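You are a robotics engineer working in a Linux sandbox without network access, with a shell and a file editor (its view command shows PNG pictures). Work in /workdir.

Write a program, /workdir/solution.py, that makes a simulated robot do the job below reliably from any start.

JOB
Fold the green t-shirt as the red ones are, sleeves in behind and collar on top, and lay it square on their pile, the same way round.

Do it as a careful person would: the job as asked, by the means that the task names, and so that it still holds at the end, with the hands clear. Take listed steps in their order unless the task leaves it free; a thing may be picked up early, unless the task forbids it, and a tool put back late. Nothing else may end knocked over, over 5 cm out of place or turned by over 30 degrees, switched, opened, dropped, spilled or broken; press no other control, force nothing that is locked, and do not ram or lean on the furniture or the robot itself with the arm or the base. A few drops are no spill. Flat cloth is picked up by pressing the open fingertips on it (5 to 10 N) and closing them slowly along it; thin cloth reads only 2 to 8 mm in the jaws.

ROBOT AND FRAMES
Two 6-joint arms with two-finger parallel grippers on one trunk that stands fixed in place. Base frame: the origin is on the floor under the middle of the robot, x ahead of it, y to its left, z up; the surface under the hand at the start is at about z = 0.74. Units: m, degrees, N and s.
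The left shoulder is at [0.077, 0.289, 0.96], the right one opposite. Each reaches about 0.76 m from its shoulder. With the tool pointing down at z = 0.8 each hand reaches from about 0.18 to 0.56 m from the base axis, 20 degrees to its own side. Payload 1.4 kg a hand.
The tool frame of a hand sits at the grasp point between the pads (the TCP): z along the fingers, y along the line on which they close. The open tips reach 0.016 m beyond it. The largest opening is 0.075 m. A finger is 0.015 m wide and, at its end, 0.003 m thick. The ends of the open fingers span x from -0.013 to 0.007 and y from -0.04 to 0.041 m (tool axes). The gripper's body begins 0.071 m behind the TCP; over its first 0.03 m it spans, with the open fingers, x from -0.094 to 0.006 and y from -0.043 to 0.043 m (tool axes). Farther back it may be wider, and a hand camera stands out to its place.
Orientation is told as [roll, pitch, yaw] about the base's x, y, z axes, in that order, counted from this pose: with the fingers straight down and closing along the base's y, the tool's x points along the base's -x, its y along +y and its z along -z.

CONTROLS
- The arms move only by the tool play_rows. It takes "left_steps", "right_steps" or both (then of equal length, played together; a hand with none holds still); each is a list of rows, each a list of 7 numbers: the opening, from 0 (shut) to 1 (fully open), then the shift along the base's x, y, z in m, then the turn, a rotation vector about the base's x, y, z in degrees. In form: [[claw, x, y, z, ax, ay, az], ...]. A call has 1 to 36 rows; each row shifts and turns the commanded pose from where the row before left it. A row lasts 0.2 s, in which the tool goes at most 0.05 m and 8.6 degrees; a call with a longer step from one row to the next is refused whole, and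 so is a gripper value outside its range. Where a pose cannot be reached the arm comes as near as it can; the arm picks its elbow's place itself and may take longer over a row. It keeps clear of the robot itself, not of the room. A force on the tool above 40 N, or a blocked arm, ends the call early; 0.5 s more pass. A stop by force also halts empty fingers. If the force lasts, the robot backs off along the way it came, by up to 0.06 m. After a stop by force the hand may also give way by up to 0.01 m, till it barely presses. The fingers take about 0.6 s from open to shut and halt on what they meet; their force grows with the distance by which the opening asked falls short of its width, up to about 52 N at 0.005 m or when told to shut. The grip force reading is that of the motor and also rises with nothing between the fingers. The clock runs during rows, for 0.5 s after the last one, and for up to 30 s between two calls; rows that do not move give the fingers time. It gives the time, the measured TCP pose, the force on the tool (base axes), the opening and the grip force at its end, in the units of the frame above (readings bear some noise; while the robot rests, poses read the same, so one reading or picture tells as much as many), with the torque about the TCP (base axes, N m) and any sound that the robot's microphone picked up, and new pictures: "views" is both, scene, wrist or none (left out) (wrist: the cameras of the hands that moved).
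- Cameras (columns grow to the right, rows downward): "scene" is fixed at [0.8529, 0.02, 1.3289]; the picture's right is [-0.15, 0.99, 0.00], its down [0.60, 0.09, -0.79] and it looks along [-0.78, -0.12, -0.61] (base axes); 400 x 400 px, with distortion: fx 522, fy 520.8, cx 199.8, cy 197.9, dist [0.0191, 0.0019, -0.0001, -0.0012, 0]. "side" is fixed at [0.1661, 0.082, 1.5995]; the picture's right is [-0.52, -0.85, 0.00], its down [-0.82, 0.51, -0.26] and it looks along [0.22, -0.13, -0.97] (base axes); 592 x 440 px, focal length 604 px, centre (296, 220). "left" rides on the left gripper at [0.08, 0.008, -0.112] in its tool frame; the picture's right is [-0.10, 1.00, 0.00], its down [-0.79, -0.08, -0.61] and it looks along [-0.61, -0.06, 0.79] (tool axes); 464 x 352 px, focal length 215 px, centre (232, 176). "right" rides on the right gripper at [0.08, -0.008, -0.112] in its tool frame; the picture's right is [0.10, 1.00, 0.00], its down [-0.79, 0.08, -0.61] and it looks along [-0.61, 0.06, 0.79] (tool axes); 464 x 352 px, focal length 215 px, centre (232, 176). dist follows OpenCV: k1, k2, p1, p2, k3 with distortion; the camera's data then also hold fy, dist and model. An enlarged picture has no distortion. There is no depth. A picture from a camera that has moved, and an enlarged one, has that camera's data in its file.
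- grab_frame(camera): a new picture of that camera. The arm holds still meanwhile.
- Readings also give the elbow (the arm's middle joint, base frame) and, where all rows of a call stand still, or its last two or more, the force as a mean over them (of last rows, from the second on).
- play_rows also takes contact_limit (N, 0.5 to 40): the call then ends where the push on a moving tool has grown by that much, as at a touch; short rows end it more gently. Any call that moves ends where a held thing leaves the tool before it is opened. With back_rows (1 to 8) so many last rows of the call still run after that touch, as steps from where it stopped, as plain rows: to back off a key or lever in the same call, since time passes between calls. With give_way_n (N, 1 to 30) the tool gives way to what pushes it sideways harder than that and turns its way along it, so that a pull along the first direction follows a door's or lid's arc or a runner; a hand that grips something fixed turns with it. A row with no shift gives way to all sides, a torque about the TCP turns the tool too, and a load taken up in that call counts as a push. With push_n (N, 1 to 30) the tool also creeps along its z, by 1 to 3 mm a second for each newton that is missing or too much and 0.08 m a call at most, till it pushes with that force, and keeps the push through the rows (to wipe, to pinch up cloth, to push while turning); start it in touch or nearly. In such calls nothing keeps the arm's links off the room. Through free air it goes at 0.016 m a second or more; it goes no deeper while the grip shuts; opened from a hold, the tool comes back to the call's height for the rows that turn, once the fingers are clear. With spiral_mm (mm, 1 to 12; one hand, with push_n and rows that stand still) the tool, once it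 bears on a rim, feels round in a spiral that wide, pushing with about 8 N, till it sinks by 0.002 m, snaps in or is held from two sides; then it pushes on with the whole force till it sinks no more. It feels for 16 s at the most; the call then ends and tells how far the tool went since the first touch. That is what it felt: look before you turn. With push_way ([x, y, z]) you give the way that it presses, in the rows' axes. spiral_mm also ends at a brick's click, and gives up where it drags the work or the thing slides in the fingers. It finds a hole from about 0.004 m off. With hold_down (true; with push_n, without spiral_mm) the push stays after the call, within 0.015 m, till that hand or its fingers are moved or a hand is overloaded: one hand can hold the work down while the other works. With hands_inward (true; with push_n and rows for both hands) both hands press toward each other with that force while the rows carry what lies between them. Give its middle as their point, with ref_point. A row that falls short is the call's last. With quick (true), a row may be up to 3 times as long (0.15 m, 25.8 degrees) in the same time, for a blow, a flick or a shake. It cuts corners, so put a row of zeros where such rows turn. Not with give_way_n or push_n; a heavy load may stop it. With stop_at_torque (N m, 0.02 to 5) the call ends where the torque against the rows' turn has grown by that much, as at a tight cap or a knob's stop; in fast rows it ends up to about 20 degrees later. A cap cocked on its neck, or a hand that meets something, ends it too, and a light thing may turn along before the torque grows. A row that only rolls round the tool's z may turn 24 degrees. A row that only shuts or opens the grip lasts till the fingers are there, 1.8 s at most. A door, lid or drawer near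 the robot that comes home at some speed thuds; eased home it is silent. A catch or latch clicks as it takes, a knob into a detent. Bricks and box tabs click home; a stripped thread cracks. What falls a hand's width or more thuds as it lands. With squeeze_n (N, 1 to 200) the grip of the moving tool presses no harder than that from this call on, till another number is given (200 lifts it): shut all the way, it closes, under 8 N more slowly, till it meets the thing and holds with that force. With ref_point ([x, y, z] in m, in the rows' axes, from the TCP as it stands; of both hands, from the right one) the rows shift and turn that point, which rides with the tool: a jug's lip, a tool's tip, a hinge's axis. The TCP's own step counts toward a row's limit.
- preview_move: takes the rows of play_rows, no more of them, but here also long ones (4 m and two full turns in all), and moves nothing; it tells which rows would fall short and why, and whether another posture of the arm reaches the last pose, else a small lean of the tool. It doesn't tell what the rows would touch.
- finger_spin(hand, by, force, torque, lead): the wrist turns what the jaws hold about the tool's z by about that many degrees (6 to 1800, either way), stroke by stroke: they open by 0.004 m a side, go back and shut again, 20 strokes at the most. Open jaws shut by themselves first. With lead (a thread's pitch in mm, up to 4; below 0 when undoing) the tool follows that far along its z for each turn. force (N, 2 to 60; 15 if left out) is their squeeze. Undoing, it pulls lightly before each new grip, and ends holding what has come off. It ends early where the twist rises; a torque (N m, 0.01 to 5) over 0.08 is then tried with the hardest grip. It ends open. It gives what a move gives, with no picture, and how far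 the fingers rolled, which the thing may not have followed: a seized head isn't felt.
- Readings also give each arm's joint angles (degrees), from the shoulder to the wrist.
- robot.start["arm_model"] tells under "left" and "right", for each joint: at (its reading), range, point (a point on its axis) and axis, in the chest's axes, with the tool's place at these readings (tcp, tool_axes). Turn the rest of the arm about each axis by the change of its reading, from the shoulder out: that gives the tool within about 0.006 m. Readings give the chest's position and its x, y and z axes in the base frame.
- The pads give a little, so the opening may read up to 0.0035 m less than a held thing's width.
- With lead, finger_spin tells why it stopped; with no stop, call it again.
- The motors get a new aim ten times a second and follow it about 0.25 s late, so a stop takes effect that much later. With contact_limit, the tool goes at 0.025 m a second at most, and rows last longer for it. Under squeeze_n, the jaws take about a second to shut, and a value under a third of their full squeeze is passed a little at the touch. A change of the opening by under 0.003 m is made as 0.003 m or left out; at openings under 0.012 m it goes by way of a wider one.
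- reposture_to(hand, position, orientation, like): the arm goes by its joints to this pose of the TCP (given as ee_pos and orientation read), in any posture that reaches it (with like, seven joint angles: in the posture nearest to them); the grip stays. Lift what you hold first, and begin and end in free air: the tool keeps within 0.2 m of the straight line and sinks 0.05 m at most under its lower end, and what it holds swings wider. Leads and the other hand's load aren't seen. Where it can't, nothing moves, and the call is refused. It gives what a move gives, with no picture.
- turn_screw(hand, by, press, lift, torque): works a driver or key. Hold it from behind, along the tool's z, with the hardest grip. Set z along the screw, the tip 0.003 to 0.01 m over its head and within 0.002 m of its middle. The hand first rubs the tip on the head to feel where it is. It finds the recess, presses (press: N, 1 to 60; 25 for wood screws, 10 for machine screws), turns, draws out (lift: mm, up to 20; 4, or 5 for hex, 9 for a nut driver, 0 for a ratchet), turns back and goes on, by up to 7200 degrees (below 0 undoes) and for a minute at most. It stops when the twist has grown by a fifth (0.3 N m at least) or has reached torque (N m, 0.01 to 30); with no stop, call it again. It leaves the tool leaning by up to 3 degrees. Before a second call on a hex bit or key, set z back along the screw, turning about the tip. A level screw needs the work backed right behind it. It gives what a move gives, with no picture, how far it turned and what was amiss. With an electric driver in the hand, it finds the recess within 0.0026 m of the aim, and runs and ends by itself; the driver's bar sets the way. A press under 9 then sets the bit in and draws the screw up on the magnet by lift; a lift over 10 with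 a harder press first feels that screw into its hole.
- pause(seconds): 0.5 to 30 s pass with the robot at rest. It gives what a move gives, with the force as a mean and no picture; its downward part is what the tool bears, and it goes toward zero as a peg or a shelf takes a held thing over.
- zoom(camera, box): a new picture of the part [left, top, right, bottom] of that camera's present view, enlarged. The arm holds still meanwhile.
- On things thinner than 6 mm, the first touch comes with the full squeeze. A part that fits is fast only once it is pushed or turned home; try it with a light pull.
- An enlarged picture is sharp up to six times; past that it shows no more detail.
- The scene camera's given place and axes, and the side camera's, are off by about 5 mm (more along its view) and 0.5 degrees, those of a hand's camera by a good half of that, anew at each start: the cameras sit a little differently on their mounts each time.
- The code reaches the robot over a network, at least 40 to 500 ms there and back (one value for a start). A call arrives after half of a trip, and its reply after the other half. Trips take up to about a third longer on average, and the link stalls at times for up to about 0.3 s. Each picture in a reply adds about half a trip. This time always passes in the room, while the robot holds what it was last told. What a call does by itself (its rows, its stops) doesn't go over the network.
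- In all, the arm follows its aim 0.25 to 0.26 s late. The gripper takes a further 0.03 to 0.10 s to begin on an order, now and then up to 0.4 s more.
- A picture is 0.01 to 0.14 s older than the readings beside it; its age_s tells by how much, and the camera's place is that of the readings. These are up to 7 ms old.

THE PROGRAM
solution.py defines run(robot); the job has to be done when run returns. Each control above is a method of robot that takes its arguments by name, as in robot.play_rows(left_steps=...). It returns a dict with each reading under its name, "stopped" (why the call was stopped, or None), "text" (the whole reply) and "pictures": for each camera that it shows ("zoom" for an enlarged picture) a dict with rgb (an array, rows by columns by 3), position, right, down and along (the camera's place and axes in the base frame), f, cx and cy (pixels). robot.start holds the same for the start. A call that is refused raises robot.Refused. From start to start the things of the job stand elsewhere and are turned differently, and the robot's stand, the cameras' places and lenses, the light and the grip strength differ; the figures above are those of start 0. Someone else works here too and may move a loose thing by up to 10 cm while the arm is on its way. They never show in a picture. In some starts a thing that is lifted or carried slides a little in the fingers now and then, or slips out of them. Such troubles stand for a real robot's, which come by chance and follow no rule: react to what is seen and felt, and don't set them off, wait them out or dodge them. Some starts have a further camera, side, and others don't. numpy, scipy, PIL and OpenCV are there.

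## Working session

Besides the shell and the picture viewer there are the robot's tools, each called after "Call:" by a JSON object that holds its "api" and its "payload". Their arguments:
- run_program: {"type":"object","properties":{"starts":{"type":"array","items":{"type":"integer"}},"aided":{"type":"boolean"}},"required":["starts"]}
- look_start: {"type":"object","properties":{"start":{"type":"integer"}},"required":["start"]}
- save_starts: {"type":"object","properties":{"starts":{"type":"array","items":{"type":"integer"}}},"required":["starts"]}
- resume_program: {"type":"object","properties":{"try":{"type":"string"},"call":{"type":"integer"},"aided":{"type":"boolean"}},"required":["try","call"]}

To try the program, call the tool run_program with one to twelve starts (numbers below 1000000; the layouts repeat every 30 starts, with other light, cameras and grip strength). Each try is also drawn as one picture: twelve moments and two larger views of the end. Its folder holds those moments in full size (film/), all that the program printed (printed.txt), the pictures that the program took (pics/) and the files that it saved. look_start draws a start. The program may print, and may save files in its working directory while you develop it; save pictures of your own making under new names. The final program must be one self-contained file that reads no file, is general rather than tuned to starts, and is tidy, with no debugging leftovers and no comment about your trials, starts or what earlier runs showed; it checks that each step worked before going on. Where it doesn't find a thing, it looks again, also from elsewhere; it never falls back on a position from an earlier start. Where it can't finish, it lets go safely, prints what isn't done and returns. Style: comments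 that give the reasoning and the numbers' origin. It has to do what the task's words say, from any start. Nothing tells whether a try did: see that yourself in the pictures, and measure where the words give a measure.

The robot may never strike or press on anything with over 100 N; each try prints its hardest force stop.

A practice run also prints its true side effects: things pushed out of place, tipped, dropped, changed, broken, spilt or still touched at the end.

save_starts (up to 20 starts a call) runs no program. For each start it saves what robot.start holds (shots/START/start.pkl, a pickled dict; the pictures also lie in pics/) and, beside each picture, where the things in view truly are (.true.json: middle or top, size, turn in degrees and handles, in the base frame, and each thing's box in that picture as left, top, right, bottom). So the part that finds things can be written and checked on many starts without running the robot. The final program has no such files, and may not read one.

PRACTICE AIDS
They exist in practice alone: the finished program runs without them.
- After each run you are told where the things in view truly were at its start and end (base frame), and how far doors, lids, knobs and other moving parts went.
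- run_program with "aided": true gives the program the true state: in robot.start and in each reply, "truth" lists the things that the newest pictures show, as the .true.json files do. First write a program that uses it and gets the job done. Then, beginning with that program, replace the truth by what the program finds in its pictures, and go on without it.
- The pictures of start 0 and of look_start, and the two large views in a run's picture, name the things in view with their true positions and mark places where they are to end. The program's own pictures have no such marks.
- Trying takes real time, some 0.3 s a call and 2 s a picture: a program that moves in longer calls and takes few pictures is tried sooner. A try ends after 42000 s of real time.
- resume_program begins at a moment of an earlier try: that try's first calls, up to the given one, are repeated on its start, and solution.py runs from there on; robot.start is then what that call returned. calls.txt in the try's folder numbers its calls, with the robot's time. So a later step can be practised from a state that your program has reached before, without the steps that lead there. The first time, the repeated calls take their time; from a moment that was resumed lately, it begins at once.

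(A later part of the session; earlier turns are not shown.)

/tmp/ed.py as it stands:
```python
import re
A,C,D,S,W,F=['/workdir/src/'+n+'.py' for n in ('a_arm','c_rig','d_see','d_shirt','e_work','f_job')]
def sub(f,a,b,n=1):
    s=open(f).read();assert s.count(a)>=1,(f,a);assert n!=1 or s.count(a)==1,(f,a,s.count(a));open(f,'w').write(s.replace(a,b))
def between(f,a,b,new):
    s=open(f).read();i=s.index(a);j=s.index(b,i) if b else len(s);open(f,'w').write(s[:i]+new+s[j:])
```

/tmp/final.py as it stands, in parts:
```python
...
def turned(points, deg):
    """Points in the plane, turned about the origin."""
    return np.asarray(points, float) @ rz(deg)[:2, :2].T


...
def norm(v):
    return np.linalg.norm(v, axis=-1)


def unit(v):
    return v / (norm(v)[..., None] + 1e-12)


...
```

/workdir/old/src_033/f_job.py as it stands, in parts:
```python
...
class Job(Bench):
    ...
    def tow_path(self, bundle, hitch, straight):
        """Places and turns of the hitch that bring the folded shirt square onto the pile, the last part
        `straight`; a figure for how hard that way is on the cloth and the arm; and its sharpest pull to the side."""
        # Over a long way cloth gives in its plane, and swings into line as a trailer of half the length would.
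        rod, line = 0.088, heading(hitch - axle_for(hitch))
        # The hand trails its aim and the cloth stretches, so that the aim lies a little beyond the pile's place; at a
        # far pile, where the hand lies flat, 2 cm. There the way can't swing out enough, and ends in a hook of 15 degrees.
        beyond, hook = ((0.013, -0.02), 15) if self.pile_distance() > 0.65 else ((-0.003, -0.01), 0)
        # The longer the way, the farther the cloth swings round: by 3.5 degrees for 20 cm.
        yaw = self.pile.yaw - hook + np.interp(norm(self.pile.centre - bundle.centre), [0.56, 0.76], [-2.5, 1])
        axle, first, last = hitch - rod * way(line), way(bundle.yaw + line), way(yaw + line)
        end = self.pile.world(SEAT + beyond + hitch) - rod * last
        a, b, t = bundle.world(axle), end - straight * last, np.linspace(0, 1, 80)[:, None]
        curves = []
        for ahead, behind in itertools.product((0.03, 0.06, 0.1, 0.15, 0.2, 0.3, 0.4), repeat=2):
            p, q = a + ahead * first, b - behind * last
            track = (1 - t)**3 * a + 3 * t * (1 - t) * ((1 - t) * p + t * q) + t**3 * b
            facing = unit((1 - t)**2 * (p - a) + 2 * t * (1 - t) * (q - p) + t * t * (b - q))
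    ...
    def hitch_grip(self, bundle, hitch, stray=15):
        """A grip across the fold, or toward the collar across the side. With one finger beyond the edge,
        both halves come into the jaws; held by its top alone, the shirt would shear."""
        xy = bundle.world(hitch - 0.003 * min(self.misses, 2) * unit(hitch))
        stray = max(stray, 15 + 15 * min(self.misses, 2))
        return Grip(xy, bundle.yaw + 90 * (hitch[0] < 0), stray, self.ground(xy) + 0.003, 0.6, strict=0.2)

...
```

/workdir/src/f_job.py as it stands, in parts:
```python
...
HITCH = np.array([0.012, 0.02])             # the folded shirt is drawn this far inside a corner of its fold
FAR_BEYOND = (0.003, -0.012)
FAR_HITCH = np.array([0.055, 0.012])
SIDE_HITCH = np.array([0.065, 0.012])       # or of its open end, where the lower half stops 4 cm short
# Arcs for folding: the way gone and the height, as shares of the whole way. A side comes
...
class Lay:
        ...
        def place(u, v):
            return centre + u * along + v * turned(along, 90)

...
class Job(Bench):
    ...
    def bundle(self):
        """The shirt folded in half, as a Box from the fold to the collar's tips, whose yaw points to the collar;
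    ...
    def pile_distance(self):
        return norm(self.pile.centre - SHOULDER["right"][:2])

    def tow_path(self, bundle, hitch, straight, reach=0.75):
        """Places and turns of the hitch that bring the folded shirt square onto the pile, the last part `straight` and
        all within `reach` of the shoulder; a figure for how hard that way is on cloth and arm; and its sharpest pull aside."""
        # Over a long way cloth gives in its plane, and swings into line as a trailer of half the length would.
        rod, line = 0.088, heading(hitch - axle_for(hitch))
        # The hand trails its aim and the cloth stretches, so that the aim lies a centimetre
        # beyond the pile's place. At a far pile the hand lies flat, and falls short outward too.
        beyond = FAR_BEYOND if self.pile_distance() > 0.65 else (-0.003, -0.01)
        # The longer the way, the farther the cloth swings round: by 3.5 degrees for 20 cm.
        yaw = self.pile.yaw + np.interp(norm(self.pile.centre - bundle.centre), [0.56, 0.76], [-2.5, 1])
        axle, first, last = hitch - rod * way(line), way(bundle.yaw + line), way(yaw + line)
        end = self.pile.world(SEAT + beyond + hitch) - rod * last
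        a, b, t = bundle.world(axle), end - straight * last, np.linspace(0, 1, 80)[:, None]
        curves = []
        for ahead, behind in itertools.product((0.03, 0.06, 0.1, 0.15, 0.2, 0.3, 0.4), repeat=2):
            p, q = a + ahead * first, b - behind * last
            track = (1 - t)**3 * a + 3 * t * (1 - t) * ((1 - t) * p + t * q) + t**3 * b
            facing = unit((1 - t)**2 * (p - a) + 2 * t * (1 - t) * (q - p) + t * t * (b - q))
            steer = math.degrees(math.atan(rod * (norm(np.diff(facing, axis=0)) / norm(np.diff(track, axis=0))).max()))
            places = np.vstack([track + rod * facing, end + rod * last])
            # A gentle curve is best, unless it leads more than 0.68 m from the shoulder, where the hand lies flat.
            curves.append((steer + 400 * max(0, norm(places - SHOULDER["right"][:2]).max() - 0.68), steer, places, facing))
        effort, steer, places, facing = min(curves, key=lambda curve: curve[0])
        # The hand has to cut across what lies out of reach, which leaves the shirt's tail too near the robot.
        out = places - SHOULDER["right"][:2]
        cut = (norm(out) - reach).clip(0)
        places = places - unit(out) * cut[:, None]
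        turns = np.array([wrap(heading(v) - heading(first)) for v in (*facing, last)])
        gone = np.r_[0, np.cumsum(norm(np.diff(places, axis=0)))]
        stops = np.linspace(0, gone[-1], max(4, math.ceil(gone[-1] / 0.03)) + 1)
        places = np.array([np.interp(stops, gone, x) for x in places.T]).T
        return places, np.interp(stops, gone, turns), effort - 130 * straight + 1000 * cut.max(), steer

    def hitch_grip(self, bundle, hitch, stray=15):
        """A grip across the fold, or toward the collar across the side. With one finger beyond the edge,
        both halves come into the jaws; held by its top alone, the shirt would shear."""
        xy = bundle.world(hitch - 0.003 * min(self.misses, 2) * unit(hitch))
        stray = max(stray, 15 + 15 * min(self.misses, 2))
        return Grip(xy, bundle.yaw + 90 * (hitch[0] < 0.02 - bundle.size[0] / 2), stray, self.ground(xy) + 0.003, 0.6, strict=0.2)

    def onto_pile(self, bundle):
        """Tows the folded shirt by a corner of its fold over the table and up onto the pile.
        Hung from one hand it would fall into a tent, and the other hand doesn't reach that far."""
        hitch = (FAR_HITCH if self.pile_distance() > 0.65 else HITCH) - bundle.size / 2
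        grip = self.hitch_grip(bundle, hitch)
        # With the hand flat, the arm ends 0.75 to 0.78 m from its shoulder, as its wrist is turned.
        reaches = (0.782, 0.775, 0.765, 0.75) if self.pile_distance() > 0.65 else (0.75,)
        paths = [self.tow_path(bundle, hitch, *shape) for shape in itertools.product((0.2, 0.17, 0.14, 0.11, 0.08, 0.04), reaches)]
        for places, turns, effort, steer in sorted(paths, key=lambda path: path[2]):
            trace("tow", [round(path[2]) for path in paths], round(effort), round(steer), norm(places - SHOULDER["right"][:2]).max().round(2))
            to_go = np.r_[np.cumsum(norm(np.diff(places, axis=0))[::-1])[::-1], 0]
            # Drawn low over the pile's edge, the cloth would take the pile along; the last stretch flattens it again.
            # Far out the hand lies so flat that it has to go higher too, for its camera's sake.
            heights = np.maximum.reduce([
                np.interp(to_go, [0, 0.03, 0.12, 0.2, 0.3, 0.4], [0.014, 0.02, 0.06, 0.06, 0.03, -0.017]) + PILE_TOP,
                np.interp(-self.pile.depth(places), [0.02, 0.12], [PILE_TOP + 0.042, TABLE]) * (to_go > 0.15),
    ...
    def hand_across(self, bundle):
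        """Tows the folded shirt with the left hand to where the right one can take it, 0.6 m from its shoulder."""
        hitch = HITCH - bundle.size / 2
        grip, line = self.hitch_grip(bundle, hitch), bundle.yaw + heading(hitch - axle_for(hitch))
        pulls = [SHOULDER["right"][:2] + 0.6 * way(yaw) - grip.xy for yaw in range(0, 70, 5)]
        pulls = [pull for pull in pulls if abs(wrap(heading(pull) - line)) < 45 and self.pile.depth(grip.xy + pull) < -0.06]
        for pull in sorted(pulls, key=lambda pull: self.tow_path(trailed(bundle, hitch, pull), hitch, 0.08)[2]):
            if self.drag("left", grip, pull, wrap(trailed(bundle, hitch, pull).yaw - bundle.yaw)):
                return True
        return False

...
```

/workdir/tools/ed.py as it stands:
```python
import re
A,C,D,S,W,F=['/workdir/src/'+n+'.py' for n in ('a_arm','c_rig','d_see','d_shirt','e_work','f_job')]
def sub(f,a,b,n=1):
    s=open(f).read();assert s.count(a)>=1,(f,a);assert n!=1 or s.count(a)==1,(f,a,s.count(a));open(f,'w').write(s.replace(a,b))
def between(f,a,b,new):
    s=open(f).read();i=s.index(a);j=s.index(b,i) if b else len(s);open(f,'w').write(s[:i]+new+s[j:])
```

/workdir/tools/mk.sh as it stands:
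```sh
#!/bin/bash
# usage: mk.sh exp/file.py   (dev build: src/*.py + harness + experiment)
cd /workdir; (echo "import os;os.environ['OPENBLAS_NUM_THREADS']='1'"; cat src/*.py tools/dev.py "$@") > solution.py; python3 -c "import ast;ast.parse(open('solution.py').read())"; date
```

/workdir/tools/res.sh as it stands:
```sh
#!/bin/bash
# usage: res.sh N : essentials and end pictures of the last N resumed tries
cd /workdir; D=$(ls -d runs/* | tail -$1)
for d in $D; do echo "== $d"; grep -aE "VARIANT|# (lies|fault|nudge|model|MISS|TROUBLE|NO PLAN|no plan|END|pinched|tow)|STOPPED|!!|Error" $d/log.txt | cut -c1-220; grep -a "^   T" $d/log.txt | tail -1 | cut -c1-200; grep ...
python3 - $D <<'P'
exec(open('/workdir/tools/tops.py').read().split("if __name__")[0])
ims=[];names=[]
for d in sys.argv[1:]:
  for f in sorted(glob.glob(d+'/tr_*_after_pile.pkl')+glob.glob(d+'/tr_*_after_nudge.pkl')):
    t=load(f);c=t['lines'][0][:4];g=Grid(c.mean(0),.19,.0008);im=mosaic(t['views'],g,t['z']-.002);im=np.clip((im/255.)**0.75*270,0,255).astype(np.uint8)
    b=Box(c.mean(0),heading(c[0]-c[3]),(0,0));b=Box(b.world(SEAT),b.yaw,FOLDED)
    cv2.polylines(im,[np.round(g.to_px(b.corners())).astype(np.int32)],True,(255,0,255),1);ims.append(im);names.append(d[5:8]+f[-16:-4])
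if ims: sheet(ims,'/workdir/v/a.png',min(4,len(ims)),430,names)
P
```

```bash
cd /workdir; ls runs/042_start325 | head -30; cat runs/042_start325/log.txt | cut -c1-260 | tail -60
```

```text
calls.txt
film
film.png
log.txt
pics
printed.txt
s_022_tow_side.jpg
solution.py
tr_011_after_across.pkl
tr_017_pile.pkl
tr_020_hover.pkl
tr_027_after_pile.pkl
tr_027_pile.pkl
   T {'own_corners': [[0.488, 0.283, 0.751], [0.535, 0.225, 0.753], [0.449, 0.212, 0.746], [0.528, 0.184, 0.75]], 'neck': [0.489, 0.22, 0.768], 'top_z': 0.817}
   # VARIANT STATE='l25.pkl';STEPS=3;SNAPCAM='scene'
1 [260.5|1] reposture_to
   # reset left [-0.1  0.   0.2 -0.1  0.   0.1]
2 [261.3|2] reposture_to
   # reset right [ 0.1  0.1  0.6 -0.2  0.   0.1]
3 [0.0|2] grab_frame
4 [0.0|3] grab_frame
5 [0.0|3] grab_frame
6 [0.0|3] grab_frame
7 [263.9|5] play_rows l2:[0.438 0.348 1.231] F[-0.4, 0.6, -0.2] w0.0296 r2:[0.468 0.063 1.059] F[0.2, 1.1, 1.0] w0.0304
8 [0.0|5] grab_frame
9 [0.0|6] grab_frame
10 [0.0|6] grab_frame
11 [0.0|6] grab_frame
   # after_across 2 0.0356
   # box [0.478 0.185] 64.5 [0.185 0.194] out 0.007 in 0.021 creases 9.1
12 [266.6|7] play_rows r6:[ 0.582 -0.282  1.195] F[0.4, -0.6, -0.5] w0.0304
13 [0.0|8] grab_frame
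14 [0.0|8] grab_frame
15 [268.2|8] play_rows r3:[ 0.583 -0.189  1.131] F[-7.8, 0.1, -5.2] w0.0304
   R top [0.807, -0.156] -44.0
   R low [0.811, -0.147] -46.0
16 [0.0|9] grab_frame
17 [0.0|9] grab_frame
   # pile {'centre': array([ 0.793, -0.161]), 'yaw': 45.83031463623047, 'size': array([0.21 , 0.185])}
   # tow [160, 167, 177, 192, 138, 145, 155, 170, 119, 126, 136, 151, 102, 109, 119, 134, 90, 97, 107, 122, 78, 85, 95, 110] 78 28 0.78
   # tow [160, 167, 177, 192, 138, 145, 155, 170, 119, 126, 136, 151, 102, 109, 119, 134, 90, 97, 107, 122, 78, 85, 95, 110] 85 28 0.77
18 [272.0|11] play_rows l13:[0.244 0.453 1.039] F[2.3, 0.3, -0.2] w0.0296 r13:[0.544 0.113 0.852] F[-0.5, -1.4, 0.8] w0.0454
19 [0.0|11] grab_frame
20 [0.0|12] grab_frame
   # hover {'right': (array([-0.   , -0.004]), np.float64(0.030286796427150264))} {'right': array([ 0.001, -0.   , -0.003])}
21 [275.9|34] play_rows r15:[0.54  0.116 0.768] F[2.0, 2.6, 8.5] w0.0068
   T {'own_corners': [[0.491, 0.279, 0.751], [0.539, 0.221, 0.752], [0.452, 0.208, 0.746], [0.532, 0.18, 0.75]], 'neck': [0.492, 0.216, 0.767], 'top_z': 0.817}
   # pinched {'right': (array([0.532, 0.117, 0.75 ]), array([0.539, 0.114]), 65, 39.0, 0.0068)}
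22 [282.8|104] play_rows r31:[ 0.816 -0.263  0.864] F[0.8, 0.9, -0.5] w0.0059
   T {'own_corners': [[0.881, -0.104, 0.786], [0.887, -0.176, 0.796], [0.81, -0.142, 0.787], [0.859, -0.207, 0.809]], 'neck': [0.871, -0.12, 0.803], 'top_z': 0.855}
   R top [0.811, -0.166] -45.0
   R low [0.812, -0.149] -47.0
23 [0.0|106] grab_frame
   T {'own_corners': [[0.881, -0.104, 0.786], [0.887, -0.176, 0.795], [0.81, -0.142, 0.787], [0.859, -0.207, 0.808]], 'neck': [0.872, -0.12, 0.804], 'top_z': 0.855}
24 [285.0|122] play_rows r7:[ 0.814 -0.271  0.978] F[10.6, 0.1, -3.1] w0.0449
   T {'own_corners': [[0.882, -0.103, 0.787], [0.904, -0.191, 0.793], [0.81, -0.142, 0.787], [0.863, -0.209, 0.792]], 'neck': [0.914, -0.113, 0.783], 'top_z': 0.826}
25 [286.8|123] play_rows r6:[ 0.52  -0.109  1.231] F[-2.3, -2.6, -2.6] w0.0299
26 [0.0|123] grab_frame
27 [0.0|124] grab_frame
   # pile {'centre': array([ 0.793, -0.161]), 'yaw': 45.83031463623047, 'size': array([0.21 , 0.185])}
   # after_pile 1 0.039
   # box [ 0.819 -0.183] 36.8 [0.197 0.191] out 0.024 in 0.011 creases 0.0
   # lies [ 0.015 -0.036] -9.0 [0.222 0.191] askew 0.051 out 0.004 fill 0.92 chest [-0.037 -0.01 ] creases 0.0
   # fault isn't square on the pile
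   # END isn't square on the pile
```

View /workdir/v/a.png

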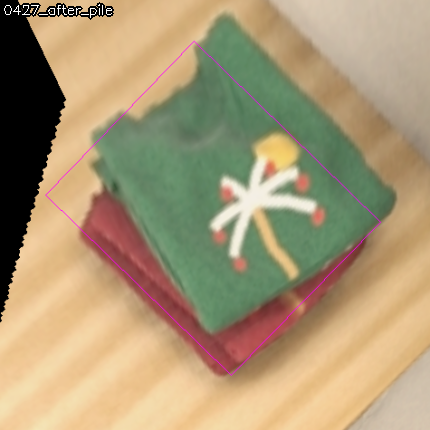

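```bash
cd /workdir
echo "STATE='l25.pkl';STEPS=3;SNAPCAM='scene';FAR_HITCH=np.array([0.036,0.012]);FAR_BEYOND=(0.0,0.0)" > data/queue.txt
```

```text
(no output)
```

Call:
{"api": "resume_program", "payload": {"try": "033_start325", "call": 243, "aided": true}}

```text
start 325: the program ran to its end; ended at 304 s after 40 calls; force stops 0; side effects: none; picture: runs/043_start325/film.png
truly, at the start (base frame, m): green t-shirt middle [0.554, 0.125, 0.767], its own corners (two of the hem, then the upper outer ends) [[0.485, 0.178, 0.742], [0.516, 0.15, 0.742], [0.625, 0.127, 0.741], [0.474, 0.132, 0.751]], the middle of its top edge [0.483, 0.186, 0.743], 24% lying open
truly, at the end (base frame, m): green t-shirt middle [0.814, -0.18, 0.794], its own corners (two of the hem, then the upper outer ends) [[0.867, -0.099, 0.79], [0.882, -0.175, 0.788], [0.795, -0.145, 0.789], [0.857, -0.206, 0.792]], the middle of its top edge [0.9, -0.107, 0.783], 28% lying open
```

```bash
cd /workdir; tools/res.sh 1
```

```text
== runs/043_start325
   # VARIANT STATE='l25.pkl';STEPS=3;SNAPCAM='scene';FAR_HITCH=np.array([0.036,0.012]);FAR_BEYOND=(0.0,0.0)
   # tow [195, 202, 212, 227, 171, 178, 188, 203, 147, 154, 164, 179, 125, 132, 142, 157, 106, 113, 123, 138, 86, 93, 103, 118] 86 34 0.78
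   # tow [195, 202, 212, 227, 171, 178, 188, 203, 147, 154, 164, 179, 125, 132, 142, 157, 106, 113, 123, 138, 86, 93, 103, 118] 93 34 0.77
   # pinched {'right': (array([0.524, 0.102, 0.75 ]), array([0.53 , 0.098]), 65, 35.0, 0.0064)}
   # lies [ 0.008 -0.019] -6.8 [0.226 0.184] askew 0.033 out 0.019 fill 0.92 chest [-0.04  -0.012] creases 0.0
   # fault isn't square on the pile
   # nudge [-0.101  0.072] [-0.012 -0.02 ] expect [-0.006 -0.015] -0.6
   # pinched {'right': (array([ 0.652, -0.179,  0.742]), array([ 0.688, -0.175]), -7, 40.0, 0.0)}
   # TROUBLE the fingers missed the cloth
   # lies [ 0.017 -0.022] -6.9 [0.232 0.179] askew 0.039 out 0.022 fill 0.93 chest [-0.043 -0.015] creases 0.0
   # fault isn't square on the pile
   # END isn't square on the pile
   T {'own_corners': [[0.867, -0.099, 0.79], [0.882, -0.175, 0.788], [0.795, -0.145, 0.789], [0.857, -0.206, 0.792]], 'neck': [0.9, -0.107, 0.783], 'top_z': 0.833}
   R top [0.807, -0.156] -44.0	   R low [0.811, -0.147] -46.0	   R low [0.811, -0.146] -46.0
```

```bash
cd /workdir; ls -d runs/* | tail -2; cat runs/043_start325/log.txt | cut -c1-260 | tail -42
```

```text
runs/042_start325
runs/043_start325
   T {'own_corners': [[0.858, -0.099, 0.789], [0.872, -0.174, 0.789], [0.786, -0.145, 0.788], [0.847, -0.206, 0.8]], 'neck': [0.889, -0.106, 0.783], 'top_z': 0.845}
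   R top [0.807, -0.157] -44.0
24 [0.0|128] grab_frame
   T {'own_corners': [[0.858, -0.099, 0.789], [0.872, -0.174, 0.789], [0.786, -0.145, 0.788], [0.847, -0.206, 0.8]], 'neck': [0.889, -0.106, 0.783], 'top_z': 0.845}
25 [285.6|145] play_rows r7:[ 0.792 -0.289  0.966] F[16.3, 1.3, -0.2] w0.0451
   T {'own_corners': [[0.858, -0.099, 0.789], [0.874, -0.176, 0.788], [0.787, -0.146, 0.789], [0.849, -0.207, 0.792]], 'neck': [0.89, -0.107, 0.783], 'top_z': 0.834}
26 [287.4|146] play_rows r6:[ 0.521 -0.108  1.228] F[1.3, 1.0, 0.8] w0.0302
27 [0.0|146] grab_frame
28 [0.0|147] grab_frame
   # pile {'centre': array([ 0.793, -0.161]), 'yaw': 45.00000762939453, 'size': array([0.209, 0.185])}
   # after_pile 1 0.0382
   # box [ 0.805 -0.174] 38.2 [0.208 0.184] out 0.019 in 0.023 creases 0.0
   # lies [ 0.008 -0.019] -6.8 [0.226 0.184] askew 0.033 out 0.019 fill 0.92 chest [-0.04  -0.012] creases 0.0
   # fault isn't square on the pile
   # nudge [-0.101  0.072] [-0.012 -0.02 ] expect [-0.006 -0.015] -0.6
29 [290.3|148] play_rows r9:[ 0.681 -0.171  0.895] F[-4.5, -1.6, -0.8] w0.0451
30 [0.0|148] grab_frame
31 [0.0|149] grab_frame
   # hover {'right': (array([-0.006, -0.002]), np.float64(0.030418859683056243))} {'right': array([-0.   , -0.001, -0.004])}
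32 [294.3|170] play_rows r15:[ 0.648 -0.174  0.762] F[7.5, 1.3, 1.2] w0.0
   T {'own_corners': [[0.857, -0.099, 0.79], [0.874, -0.176, 0.788], [0.787, -0.146, 0.789], [0.849, -0.207, 0.792]], 'neck': [0.889, -0.107, 0.783], 'top_z': 0.834}
   # pinched {'right': (array([ 0.652, -0.179,  0.742]), array([ 0.688, -0.175]), -7, 40.0, 0.0)}
33 [296.4|186] play_rows r7:[ 0.682 -0.171  0.887] F[15.5, 3.9, 1.0] w0.0449
   T {'own_corners': [[0.867, -0.099, 0.79], [0.882, -0.175, 0.788], [0.795, -0.145, 0.789], [0.857, -0.206, 0.792]], 'neck': [0.9, -0.107, 0.783], 'top_z': 0.833}
   R top [0.814, -0.156] -44.0
   R low [0.811, -0.146] -46.0
   # TROUBLE the fingers missed the cloth
34 [297.6|187] play_rows l3:[0.245 0.454 1.043] F[-1.6, -0.5, -2.9] w0.0447 r3:[ 0.682 -0.171  0.894] F[-6.4, -1.7, -0.9] w0.0449
35 [298.8|187] play_rows l3:[0.245 0.454 1.043] F[-0.9, -0.1, -0.1] w0.0447 r3:[ 0.682 -0.171  0.921] F[-9.9, -2.0, -1.2] w0.0449
36 [300.0|188] reposture_to
   # reset left [-0.1  0.1  0.  -0.2 -0.4  0. ]
37 [301.7|189] reposture_to
   # reset right [ 0.2  0.5 -0.2  0.4  0.5  0.4]
38 [303.9|190] play_rows r8:[ 0.517 -0.109  1.229] F[-5.9, -6.9, -7.8] w0.0299
39 [0.0|190] grab_frame
40 [0.0|190] grab_frame
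   # pile {'centre': array([ 0.793, -0.161]), 'yaw': 45.00000762939453, 'size': array([0.209, 0.185])}
   # after_pile 1 0.0387
   # box [ 0.811 -0.173] 38.1 [0.207 0.179] out 0.024 in 0.018 creases 0.0
   # lies [ 0.017 -0.022] -6.9 [0.232 0.179] askew 0.039 out 0.022 fill 0.93 chest [-0.043 -0.015] creases 0.0
   # fault isn't square on the pile
   # END isn't square on the pile
```

View /workdir/v/a.png

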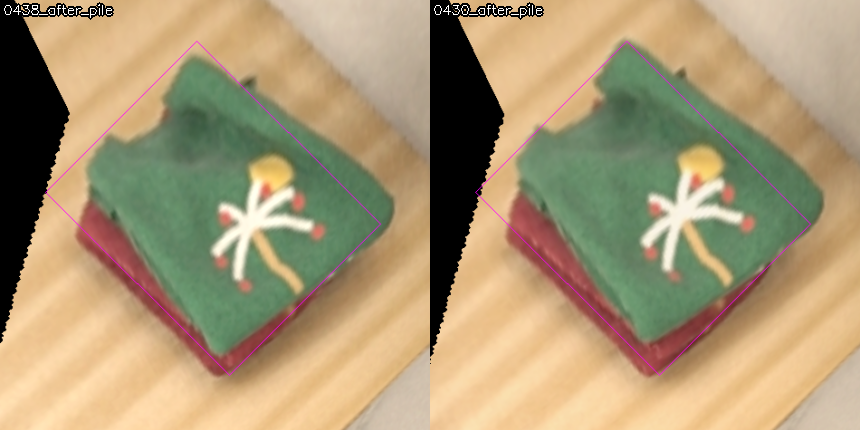

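```bash
cd /workdir
echo "STATE='l25.pkl';STEPS=2;SNAPCAM='scene';FAR_HITCH=np.array([0.021,0.012]);FAR_BEYOND=(0.003,0.002)" > data/queue.txt
```

```text
(no output)
```

Call:
{"api": "resume_program", "payload": {"try": "033_start325", "call": 243, "aided": true}}

```text
start 325: the program ran to its end; ended at 288 s after 27 calls; force stops 0; side effects: none; picture: runs/044_start325/film.png
truly, at the start (base frame, m): green t-shirt middle [0.554, 0.125, 0.767], its own corners (two of the hem, then the upper outer ends) [[0.485, 0.178, 0.742], [0.516, 0.15, 0.742], [0.625, 0.127, 0.741], [0.474, 0.132, 0.751]], the middle of its top edge [0.483, 0.186, 0.743], 24% lying open
truly, at the end (base frame, m): green t-shirt middle [0.8, -0.172, 0.796], its own corners (two of the hem, then the upper outer ends) [[0.847, -0.09, 0.789], [0.87, -0.157, 0.787], [0.783, -0.143, 0.789], [0.849, -0.196, 0.794]], the middle of its top edge [0.863, -0.098, 0.798], 27% lying open
```

```bash
cd /workdir; tools/res.sh 1
```

```text
== runs/044_start325
   # VARIANT STATE='l25.pkl';STEPS=2;SNAPCAM='scene';FAR_HITCH=np.array([0.021,0.012]);FAR_BEYOND=(0.003,0.002)
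   # tow [211, 218, 228, 243, 186, 193, 203, 218, 161, 168, 178, 193, 138, 145, 155, 170, 118, 125, 135, 150, 94, 101, 111, 126] 94 37 0.78
   # tow [211, 218, 228, 243, 186, 193, 203, 218, 161, 168, 178, 193, 138, 145, 155, 170, 118, 125, 135, 150, 94, 101, 111, 126] 101 37 0.77
   # pinched {'right': (array([0.52 , 0.086, 0.749]), array([0.524, 0.083]), 65, 32.0, 0.0065)}
   # lies [-0.003 -0.012] -6.3 [0.205 0.19 ] askew 0.032 out 0.017 fill 0.94 chest [-0.035 -0.006] creases 0.3
   # fault isn't of the pile's size
   # END isn't of the pile's size
   T {'own_corners': [[0.847, -0.09, 0.789], [0.87, -0.157, 0.787], [0.783, -0.143, 0.789], [0.849, -0.196, 0.794]], 'neck': [0.863, -0.098, 0.798], 'top_z': 0.833}
   R top [0.807, -0.156] -44.0	   R low [0.811, -0.147] -46.0	   R top [0.808, -0.158] -44.0
```

View /workdir/v/a.png

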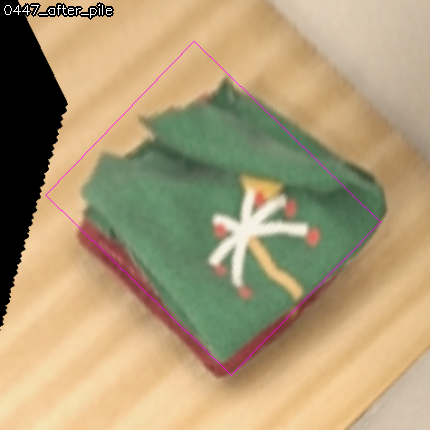

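```bash
cd /workdir
cat > data/queue.txt <<'E'
STATE='l25.pkl';STEPS=2;SNAPCAM='scene';FAR_HITCH=np.array([0.072,0.012]);FAR_BEYOND=(-0.004,0.012)
STATE='l25.pkl';STEPS=2;SNAPCAM='scene';FAR_HITCH=np.array([0.012,0.014]);FAR_BEYOND=(0.018,-0.018)
E
```

```text
(no output)
```

Call:
{"api": "resume_program", "payload": {"try": "033_start325", "call": 243, "aided": true}}

```text
start 325: the program ran to its end; ended at 286 s after 27 calls; force stops 0; side effects: none; picture: runs/045_start325/film.png
truly, at the start (base frame, m): green t-shirt middle [0.554, 0.125, 0.767], its own corners (two of the hem, then the upper outer ends) [[0.485, 0.178, 0.742], [0.516, 0.15, 0.742], [0.625, 0.127, 0.741], [0.474, 0.132, 0.751]], the middle of its top edge [0.483, 0.186, 0.743], 24% lying open
truly, at the end (base frame, m): green t-shirt middle [0.805, -0.169, 0.796], its own corners (two of the hem, then the upper outer ends) [[0.876, -0.104, 0.79], [0.874, -0.179, 0.794], [0.802, -0.126, 0.789], [0.843, -0.209, 0.793]], the middle of its top edge [0.848, -0.144, 0.797], 26% lying open
```

Call:
{"api": "resume_program", "payload": {"try": "033_start325", "call": 243, "aided": true}}

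```text
start 325: the program ran to its end; ended at 288 s after 30 calls; force stops 0; side effects: none; picture: runs/046_start325/film.png
truly, at the start (base frame, m): green t-shirt middle [0.554, 0.125, 0.767], its own corners (two of the hem, then the upper outer ends) [[0.485, 0.178, 0.742], [0.516, 0.15, 0.742], [0.625, 0.127, 0.741], [0.474, 0.132, 0.751]], the middle of its top edge [0.483, 0.186, 0.743], 24% lying open
truly, at the end (base frame, m): green t-shirt middle [0.786, -0.179, 0.793], its own corners (two of the hem, then the upper outer ends) [[0.806, -0.082, 0.791], [0.848, -0.149, 0.793], [0.758, -0.15, 0.788], [0.835, -0.191, 0.793]], the middle of its top edge [0.845, -0.085, 0.783], 28% lying open; folded red t-shirt middle [0.807, -0.157, 0.771], turned -44.0 degrees; folded red t-shirt middle [0.811, -0.147, 0.75], turned -46.0 degrees
```

```bash
cd /workdir; tools/res.sh 2
```

```text
== runs/045_start325
   # VARIANT STATE='l25.pkl';STEPS=2;SNAPCAM='scene';FAR_HITCH=np.array([0.072,0.012]);FAR_BEYOND=(-0.004,0.012)
   # tow [91, 98, 108, 123, 80, 87, 97, 112, 63, 70, 80, 95, 54, 58, 68, 83, 49, 49, 56, 71, 47, 47, 47, 62] 47 19 0.76
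   # pinched {'right': (array([0.538, 0.135, 0.748]), array([0.545, 0.131]), 50, 41.0, 0.0073)}
   # lies [ 0.009 -0.016] -18.3 [0.217 0.197] askew 0.049 out 0.003 fill 0.88 chest [-0.035 -0.011] creases 0.2
   # fault isn't square on the pile
   # END isn't square on the pile
   T {'own_corners': [[0.876, -0.104, 0.79], [0.874, -0.179, 0.794], [0.802, -0.126, 0.789], [0.843, -0.209, 0.793]], 'neck': [0.848, -0.144, 0.797], 'top_z': 0.847}
   R top [0.807, -0.156] -44.0	   R low [0.811, -0.147] -46.0	   R top [0.807, -0.157] -44.0
== runs/046_start325
   # VARIANT STATE='l25.pkl';STEPS=2;SNAPCAM='scene';FAR_HITCH=np.array([0.012,0.014]);FAR_BEYOND=(0.018,-0.018)
   # tow [253, 260, 270, 285, 228, 235, 245, 260, 203, 210, 220, 235, 180, 187, 197, 212, 159, 166, 176, 191, 133, 140, 150, 165] 133 42 0.78
   # tow [253, 260, 270, 285, 228, 235, 245, 260, 203, 210, 220, 235, 180, 187, 197, 212, 159, 166, 176, 191, 133, 140, 150, 165] 140 42 0.77
   # tow [253, 260, 270, 285, 228, 235, 245, 260, 203, 210, 220, 235, 180, 187, 197, 212, 159, 166, 176, 191, 133, 140, 150, 165] 150 42 0.76
   # tow [253, 260, 270, 285, 228, 235, 245, 260, 203, 210, 220, 235, 180, 187, 197, 212, 159, 166, 176, 191, 133, 140, 150, 165] 159 44 0.78
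   # tow [253, 260, 270, 285, 228, 235, 245, 260, 203, 210, 220, 235, 180, 187, 197, 212, 159, 166, 176, 191, 133, 140, 150, 165] 165 42 0.75
   # pinched {'right': (array([0.517, 0.084, 0.749]), array([0.517, 0.077]), -10, 38.0, 0.0081)}
   # lies [-0.011 -0.002] 13.9 [0.22  0.197] askew 0.048 out 0.008 fill 0.96 chest [-0.038 -0.012] creases 0.0
   # fault isn't square on the pile
   # END isn't square on the pile
   T {'own_corners': [[0.806, -0.082, 0.791], [0.848, -0.149, 0.793], [0.758, -0.15, 0.788], [0.835, -0.191, 0.793]], 'neck': [0.845, -0.085, 0.783], 'top_z': 0.822}
   R top [0.807, -0.156] -44.0	   R low [0.811, -0.147] -46.0	   R top [0.807, -0.157] -44.0
```

View /workdir/v/a.png

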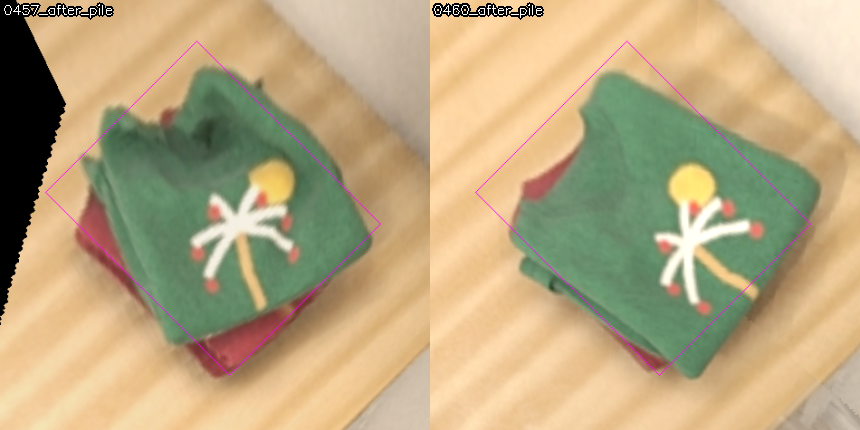

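```bash
cd /workdir
python3 - <<'P'
exec(open('/workdir/tools/ed.py').read())
sub(F,'''FAR_BEYOND = (0.003, -0.012)
FAR_HITCH = np.array([0.055, 0.012])
''','''FAR_BEYOND = (0.013, -0.02)
FAR_HOOK = 15
''')
sub(F,'''        # The hand trails its aim and the cloth stretches, so that the aim lies a centimetre
        # beyond the pile's place. At a far pile the hand lies flat, and falls short outward too.
        beyond = FAR_BEYOND if self.pile_distance() > 0.65 else (-0.003, -0.01)
''','''        # The hand trails its aim and the cloth stretches, so that the aim lies a little beyond the pile's place; at a
        # far pile, where the hand lies flat, 2 cm. There the way can't swing out enough, and ends in a hook of 15 degrees.
        beyond, hook = (FAR_BEYOND, FAR_HOOK) if self.pile_distance() > 0.65 else ((-0.003, -0.01), 0)
''')
sub(F,"yaw = self.pile.yaw + np.interp(norm(self.pile.centre","yaw = self.pile.yaw - hook + np.interp(norm(self.pile.centre")
sub(F,"(hitch[0] < 0.02 - bundle.size[0] / 2)","(hitch[0] < 0)")
sub(F,'''        hitch = (FAR_HITCH if self.pile_distance() > 0.65 else HITCH) - bundle.size / 2
''','''        hitch = HITCH - bundle.size / 2
''')
sub(F,'''        # With the hand flat, the arm ends 0.75 to 0.78 m from its shoulder, as its wrist is turned.
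        reaches = (0.782, 0.775, 0.765, 0.75) if self.pile_distance() > 0.65 else (0.75,)
''','''        # With the hand flat, the arm ends 0.75 to 0.78 m from its shoulder, as its wrist is turned.
        reaches = (0.775, 0.765, 0.75) if self.pile_distance() > 0.71 else (0.75,)
''')
sub(F,"effort - 130 * straight + 1000 * cut.max(), steer","effort - 130 * straight - 1000 * reach, steer")
sub(F,'''        cut = (norm(out) - reach).clip(0)
        places = places - unit(out) * cut[:, None]
''','''        places = places - unit(out) * (norm(out) - reach).clip(0)[:, None]
''')
P
cat exp/r2.py | head -40; for r in 035 036 037 038 039 040 041; do grep -aE "VARIANT|# (lies|tow)" runs/${r}_start325/log.txt | cut -c1-200 | sed 's/\[[0-9, ]*\]//' ; done
cat > data/queue.txt <<'E'
STATE='l25.pkl';STEPS=2;SNAPCAM='scene';FAR_HOOK=30;FAR_BEYOND=(0.008,-0.012)
STATE='l25.pkl';STEPS=2;SNAPCAM='scene';FAR_HOOK=15;FAR_BEYOND=(0.008,-0.012)
E
tools/mk.sh exp/r1.py
```

```text
def overdue(job): return False
def snap(rig,tag,cams=()):
    if tag=='tow':
        cv2.imwrite(f's_{_N[0]:03d}_{tag}_side.jpg',rig.robot.grab_frame(camera=SNAPCAM)['pictures'][SNAPCAM]['rgb'][...,::-1])
@guarded
def run(robot):
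    Q=open('/workdir/data/queue.txt').read().splitlines();open('/workdir/data/queue.txt','w').write('\n'.join(Q[1:]))
    log('   # VARIANT',Q[0]);exec(Q[0],globals())
    d=pickle.load(open('/workdir/data/'+STATE,'rb'));J=Job(robot);r=J.rig
    r.calibration.x=d['x'];r.shift={h:r.calibration.shift(h) for h in HANDS};r.walls=d['walls']
    J.table,J.pile=Box(**d['table']),Box(**d['pile']);J.bare_pile=J.pile;r.block=J.pile,PILE_TOP
    r.reset(dict(r.aim));r.grip=dict.fromkeys(HANDS,OPENING)
    J.outlooks={h:Outlooks(r,h,r.view(h)) for h in HANDS}
    c=J.table.corners();lo,hi=np.maximum(c.min(0)-.1,(-.1,-.95)),np.minimum(c.max(0)+.1,(.95,.8));J.grid=Grid((lo+hi)/2,(hi-lo)/2,.003)
    J.sites={n:l.site(J.table,J.pile)[0] for n,l in LAYS.items()};J.history=d.get('history',['start','over','strip','half','across'])
    J.top=type('T',(),{'outline':np.array([[.4,0]])})
    for step in range(STEPS):
        try:
            if J.advance(False): break
        except Trouble as t: trace('TROUBLE',t);J.stand_back()
    trace('END',J.undone)
ZFAR=0.105
def polar_tow(self,bundle):
    hitch=HITCH-bundle.size/2;grip=self.hitch_grip(bundle,hitch);S=SHOULDER['right'][:2]
    a,b=bundle.world(hitch)-S,self.pile.world(SEAT+BEY+hitch)-S
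    ph=np.linspace(heading(a),heading(b),200);arc=np.radians(ph[0]-ph)*.72
    r=np.minimum.reduce([np.full(200,REACH),norm(a)+OUT*arc,norm(b)+IN*(arc[-1]-arc)])
    P=S+r[:,None]*np.array([way(p) for p in ph])
    line=heading(hitch-axle_for(hitch));ax=P[0]-.088*way(bundle.yaw+line);T=[]
    for p in P:
        if norm(p-ax)>.088: ax=p-.088*unit(p-ax)
        T.append(wrap(heading(p-ax)-line-bundle.yaw))
    T=np.array(T);log('   # model',wrap(T[-1]+bundle.yaw-self.pile.yaw));T[-1]=wrap(self.pile.yaw-bundle.yaw)+ENDTURN;T[r>.745]=min(T.max(),62)
    gone=np.r_[0,np.cumsum(norm(np.diff(P,axis=0)))];stops=np.linspace(0,gone[-1],math.ceil(gone[-1]/.03)+1)
    places=np.array([np.interp(stops,gone,x) for x in P.T]).T;turns=np.interp(stops,gone,T)
    to_go=gone[-1]-stops
    heights = np.maximum.reduce([
        np.interp(to_go, [0, 0.03, 0.12, 0.2, 0.3, 0.4], [0.014, 0.02, 0.06, 0.06, 0.03, -0.017]) + PILE_TOP,
        np.interp(-self.pile.depth(places), [0.02, 0.12], [PILE_TOP + 0.042, TABLE]) * (to_go > 0.15),
        np.interp(norm(places - S), [0.63, 0.72, 0.75, 0.77], TABLE + np.array([0, 0.07, 0.105, ZFAR]))])
   # VARIANT STATE='l25.pkl';STEPS=4;SNAPCAM='scene'
   # tow  120 42 0.78
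   # tow  130 42 0.77
   # lies [-0.009  0.002] 9.1 [0.221 0.188] askew 0.036 out 0.011 fill 0.97 chest [-0.04 -0.01] creases 0.0
   # VARIANT STATE='l25.pkl';STEPS=2;SNAPCAM='scene';REACH=.77;OUT=1.3;IN=1.0;BEY=(.014,-.008)
   # lies [-0.01  -0.005] 15.5 [0.219 0.19 ] askew 0.05 out 0.01 fill 0.96 chest [-0.038 -0.012] creases 0.0
   # VARIANT STATE='l25.pkl';STEPS=2;SNAPCAM='scene';REACH=.775;OUT=2;IN=1.0;BEY=(.014,-.008);ZFAR=.125
   # lies [-0.003 -0.012] 15.2 [0.223 0.184] askew 0.044 out 0.009 fill 0.94 chest [-0.037 -0.008] creases 0.0
   # VARIANT STATE='l25.pkl';STEPS=2;SNAPCAM='scene';REACH=.775;OUT=2;IN=1.0;BEY=(.002,.012);ZFAR=.125
   # lies [0.004 0.012] 7.3 [0.215 0.18 ] askew 0.034 out 0.01 fill 0.95 chest [-0.038 -0.009] creases 1.2
   # VARIANT STATE='l25.pkl';STEPS=2;SNAPCAM='scene';REACH=.775;OUT=1.3;IN=0.55;BEY=(.006,.004);ZFAR=.115
   # lies [0.001 0.015] 7.2 [0.221 0.186] askew 0.034 out 0.012 fill 0.97 chest [-0.041 -0.007] creases 0.0
   # VARIANT STATE='l25.pkl';STEPS=3;SNAPCAM='scene';FAR_BEYOND=(.001,-.002)
   # tow  106 41 0.78
   # tow  113 41 0.77
   # tow  123 41 0.76
   # lies [-0.008  0.016] 8.6 [0.219 0.187] askew 0.038 out 0.013 fill 0.98 chest [-0.041 -0.008] creases 0.0
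   # VARIANT STATE='l25.pkl';STEPS=3;SNAPCAM='scene';FAR_BEYOND=(-.008,.002)
   # tow  91 41 0.78
   # tow  98 41 0.77
   # tow  108 41 0.76
   # lies [-0.014  0.018] 7.7 [0.219 0.187] askew 0.038 out 0.01 fill 0.97 chest [-0.041 -0.006] creases 0.0
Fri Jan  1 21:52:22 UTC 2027
```

Call:
{"api": "resume_program", "payload": {"try": "033_start325", "call": 243, "aided": true}}

```text
start 325: the program ran to its end; ended at 289 s after 30 calls; force stops 0; side effects: none; picture: runs/047_start325/film.png
truly, at the start (base frame, m): green t-shirt middle [0.554, 0.125, 0.767], its own corners (two of the hem, then the upper outer ends) [[0.485, 0.178, 0.742], [0.516, 0.15, 0.742], [0.625, 0.127, 0.741], [0.474, 0.132, 0.751]], the middle of its top edge [0.483, 0.186, 0.743], 24% lying open
truly, at the end (base frame, m): green t-shirt middle [0.778, -0.171, 0.795], its own corners (two of the hem, then the upper outer ends) [[0.806, -0.075, 0.791], [0.843, -0.144, 0.791], [0.753, -0.14, 0.79], [0.823, -0.188, 0.793]], the middle of its top edge [0.844, -0.085, 0.785], 27% lying open; folded red t-shirt middle [0.807, -0.157, 0.771], turned -44.0 degrees; folded red t-shirt middle [0.811, -0.147, 0.75], turned -46.0 degrees
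```

Call:
{"api": "resume_program", "payload": {"try": "033_start325", "call": 243, "aided": true}}

```text
start 325: the program ran to its end; ended at 289 s after 30 calls; force stops 0; side effects: none; picture: runs/048_start325/film.png
truly, at the start (base frame, m): green t-shirt middle [0.554, 0.125, 0.767], its own corners (two of the hem, then the upper outer ends) [[0.485, 0.178, 0.742], [0.516, 0.15, 0.742], [0.625, 0.127, 0.741], [0.474, 0.132, 0.751]], the middle of its top edge [0.483, 0.186, 0.743], 24% lying open
truly, at the end (base frame, m): green t-shirt middle [0.779, -0.174, 0.795], its own corners (two of the hem, then the upper outer ends) [[0.808, -0.078, 0.791], [0.847, -0.148, 0.789], [0.754, -0.14, 0.789], [0.826, -0.191, 0.793]], the middle of its top edge [0.847, -0.088, 0.785], 27% lying open; folded red t-shirt middle [0.807, -0.157, 0.771], turned -44.0 degrees; folded red t-shirt middle [0.811, -0.147, 0.75], turned -46.0 degrees
```

```bash
cd /workdir; tools/res.sh 2
```

```text
== runs/047_start325
   # VARIANT STATE='l25.pkl';STEPS=2;SNAPCAM='scene';FAR_HOOK=30;FAR_BEYOND=(0.008,-0.012)
   # tow [-593, -583, -568, -601, -591, -576, -609, -599, -584, -616, -606, -591, -624, -614, -599, -636, -626, -611] -636 59 0.77
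   # tow [-593, -583, -568, -601, -591, -576, -609, -599, -584, -616, -606, -591, -624, -614, -599, -636, -626, -611] -626 59 0.76
   # tow [-593, -583, -568, -601, -591, -576, -609, -599, -584, -616, -606, -591, -624, -614, -599, -636, -626, -611] -624 63 0.77
   # tow [-593, -583, -568, -601, -591, -576, -609, -599, -584, -616, -606, -591, -624, -614, -599, -636, -626, -611] -616 70 0.77
   # tow [-593, -583, -568, -601, -591, -576, -609, -599, -584, -616, -606, -591, -624, -614, -599, -636, -626, -611] -614 63 0.76
   # tow [-593, -583, -568, -601, -591, -576, -609, -599, -584, -616, -606, -591, -624, -614, -599, -636, -626, -611] -611 59 0.75
   # pinched {'right': (array([0.51 , 0.086, 0.748]), array([0.512, 0.079]), -10, 37.0, 0.0081)}
   # lies [-0.01   0.008] 10.9 [0.215 0.194] askew 0.043 out 0.009 fill 0.96 chest [-0.04  -0.011] creases 0.0
   # fault isn't square on the pile
   # END isn't square on the pile
   T {'own_corners': [[0.806, -0.075, 0.791], [0.843, -0.144, 0.791], [0.753, -0.14, 0.79], [0.823, -0.188, 0.793]], 'neck': [0.844, -0.085, 0.785], 'top_z': 0.833}
   R top [0.807, -0.156] -44.0	   R low [0.811, -0.147] -46.0	   R top [0.807, -0.157] -44.0
== runs/048_start325
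   # VARIANT STATE='l25.pkl';STEPS=2;SNAPCAM='scene';FAR_HOOK=15;FAR_BEYOND=(0.008,-0.012)
   # tow [-618, -608, -593, -626, -616, -601, -634, -624, -609, -642, -632, -617, -650, -640, -625, -660, -650, -635] -660 49 0.77
   # tow [-618, -608, -593, -626, -616, -601, -634, -624, -609, -642, -632, -617, -650, -640, -625, -660, -650, -635] -650 49 0.76
   # tow [-618, -608, -593, -626, -616, -601, -634, -624, -609, -642, -632, -617, -650, -640, -625, -660, -650, -635] -650 54 0.77
   # tow [-618, -608, -593, -626, -616, -601, -634, -624, -609, -642, -632, -617, -650, -640, -625, -660, -650, -635] -642 57 0.77
   # tow [-618, -608, -593, -626, -616, -601, -634, -624, -609, -642, -632, -617, -650, -640, -625, -660, -650, -635] -640 54 0.76
   # tow [-618, -608, -593, -626, -616, -601, -634, -624, -609, -642, -632, -617, -650, -640, -625, -660, -650, -635] -635 49 0.75
   # pinched {'right': (array([0.51 , 0.087, 0.749]), array([0.512, 0.08 ]), -10, 37.0, 0.0081)}
   # lies [-0.011  0.006] 10.7 [0.219 0.193] askew 0.042 out 0.01 fill 0.96 chest [-0.041 -0.012] creases 0.0
   # fault isn't square on the pile
   # END isn't square on the pile
   T {'own_corners': [[0.808, -0.078, 0.791], [0.847, -0.148, 0.789], [0.754, -0.14, 0.789], [0.826, -0.191, 0.793]], 'neck': [0.847, -0.088, 0.785], 'top_z': 0.839}
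   R top [0.807, -0.156] -44.0	   R low [0.811, -0.147] -46.0	   R top [0.807, -0.157] -44.0
```

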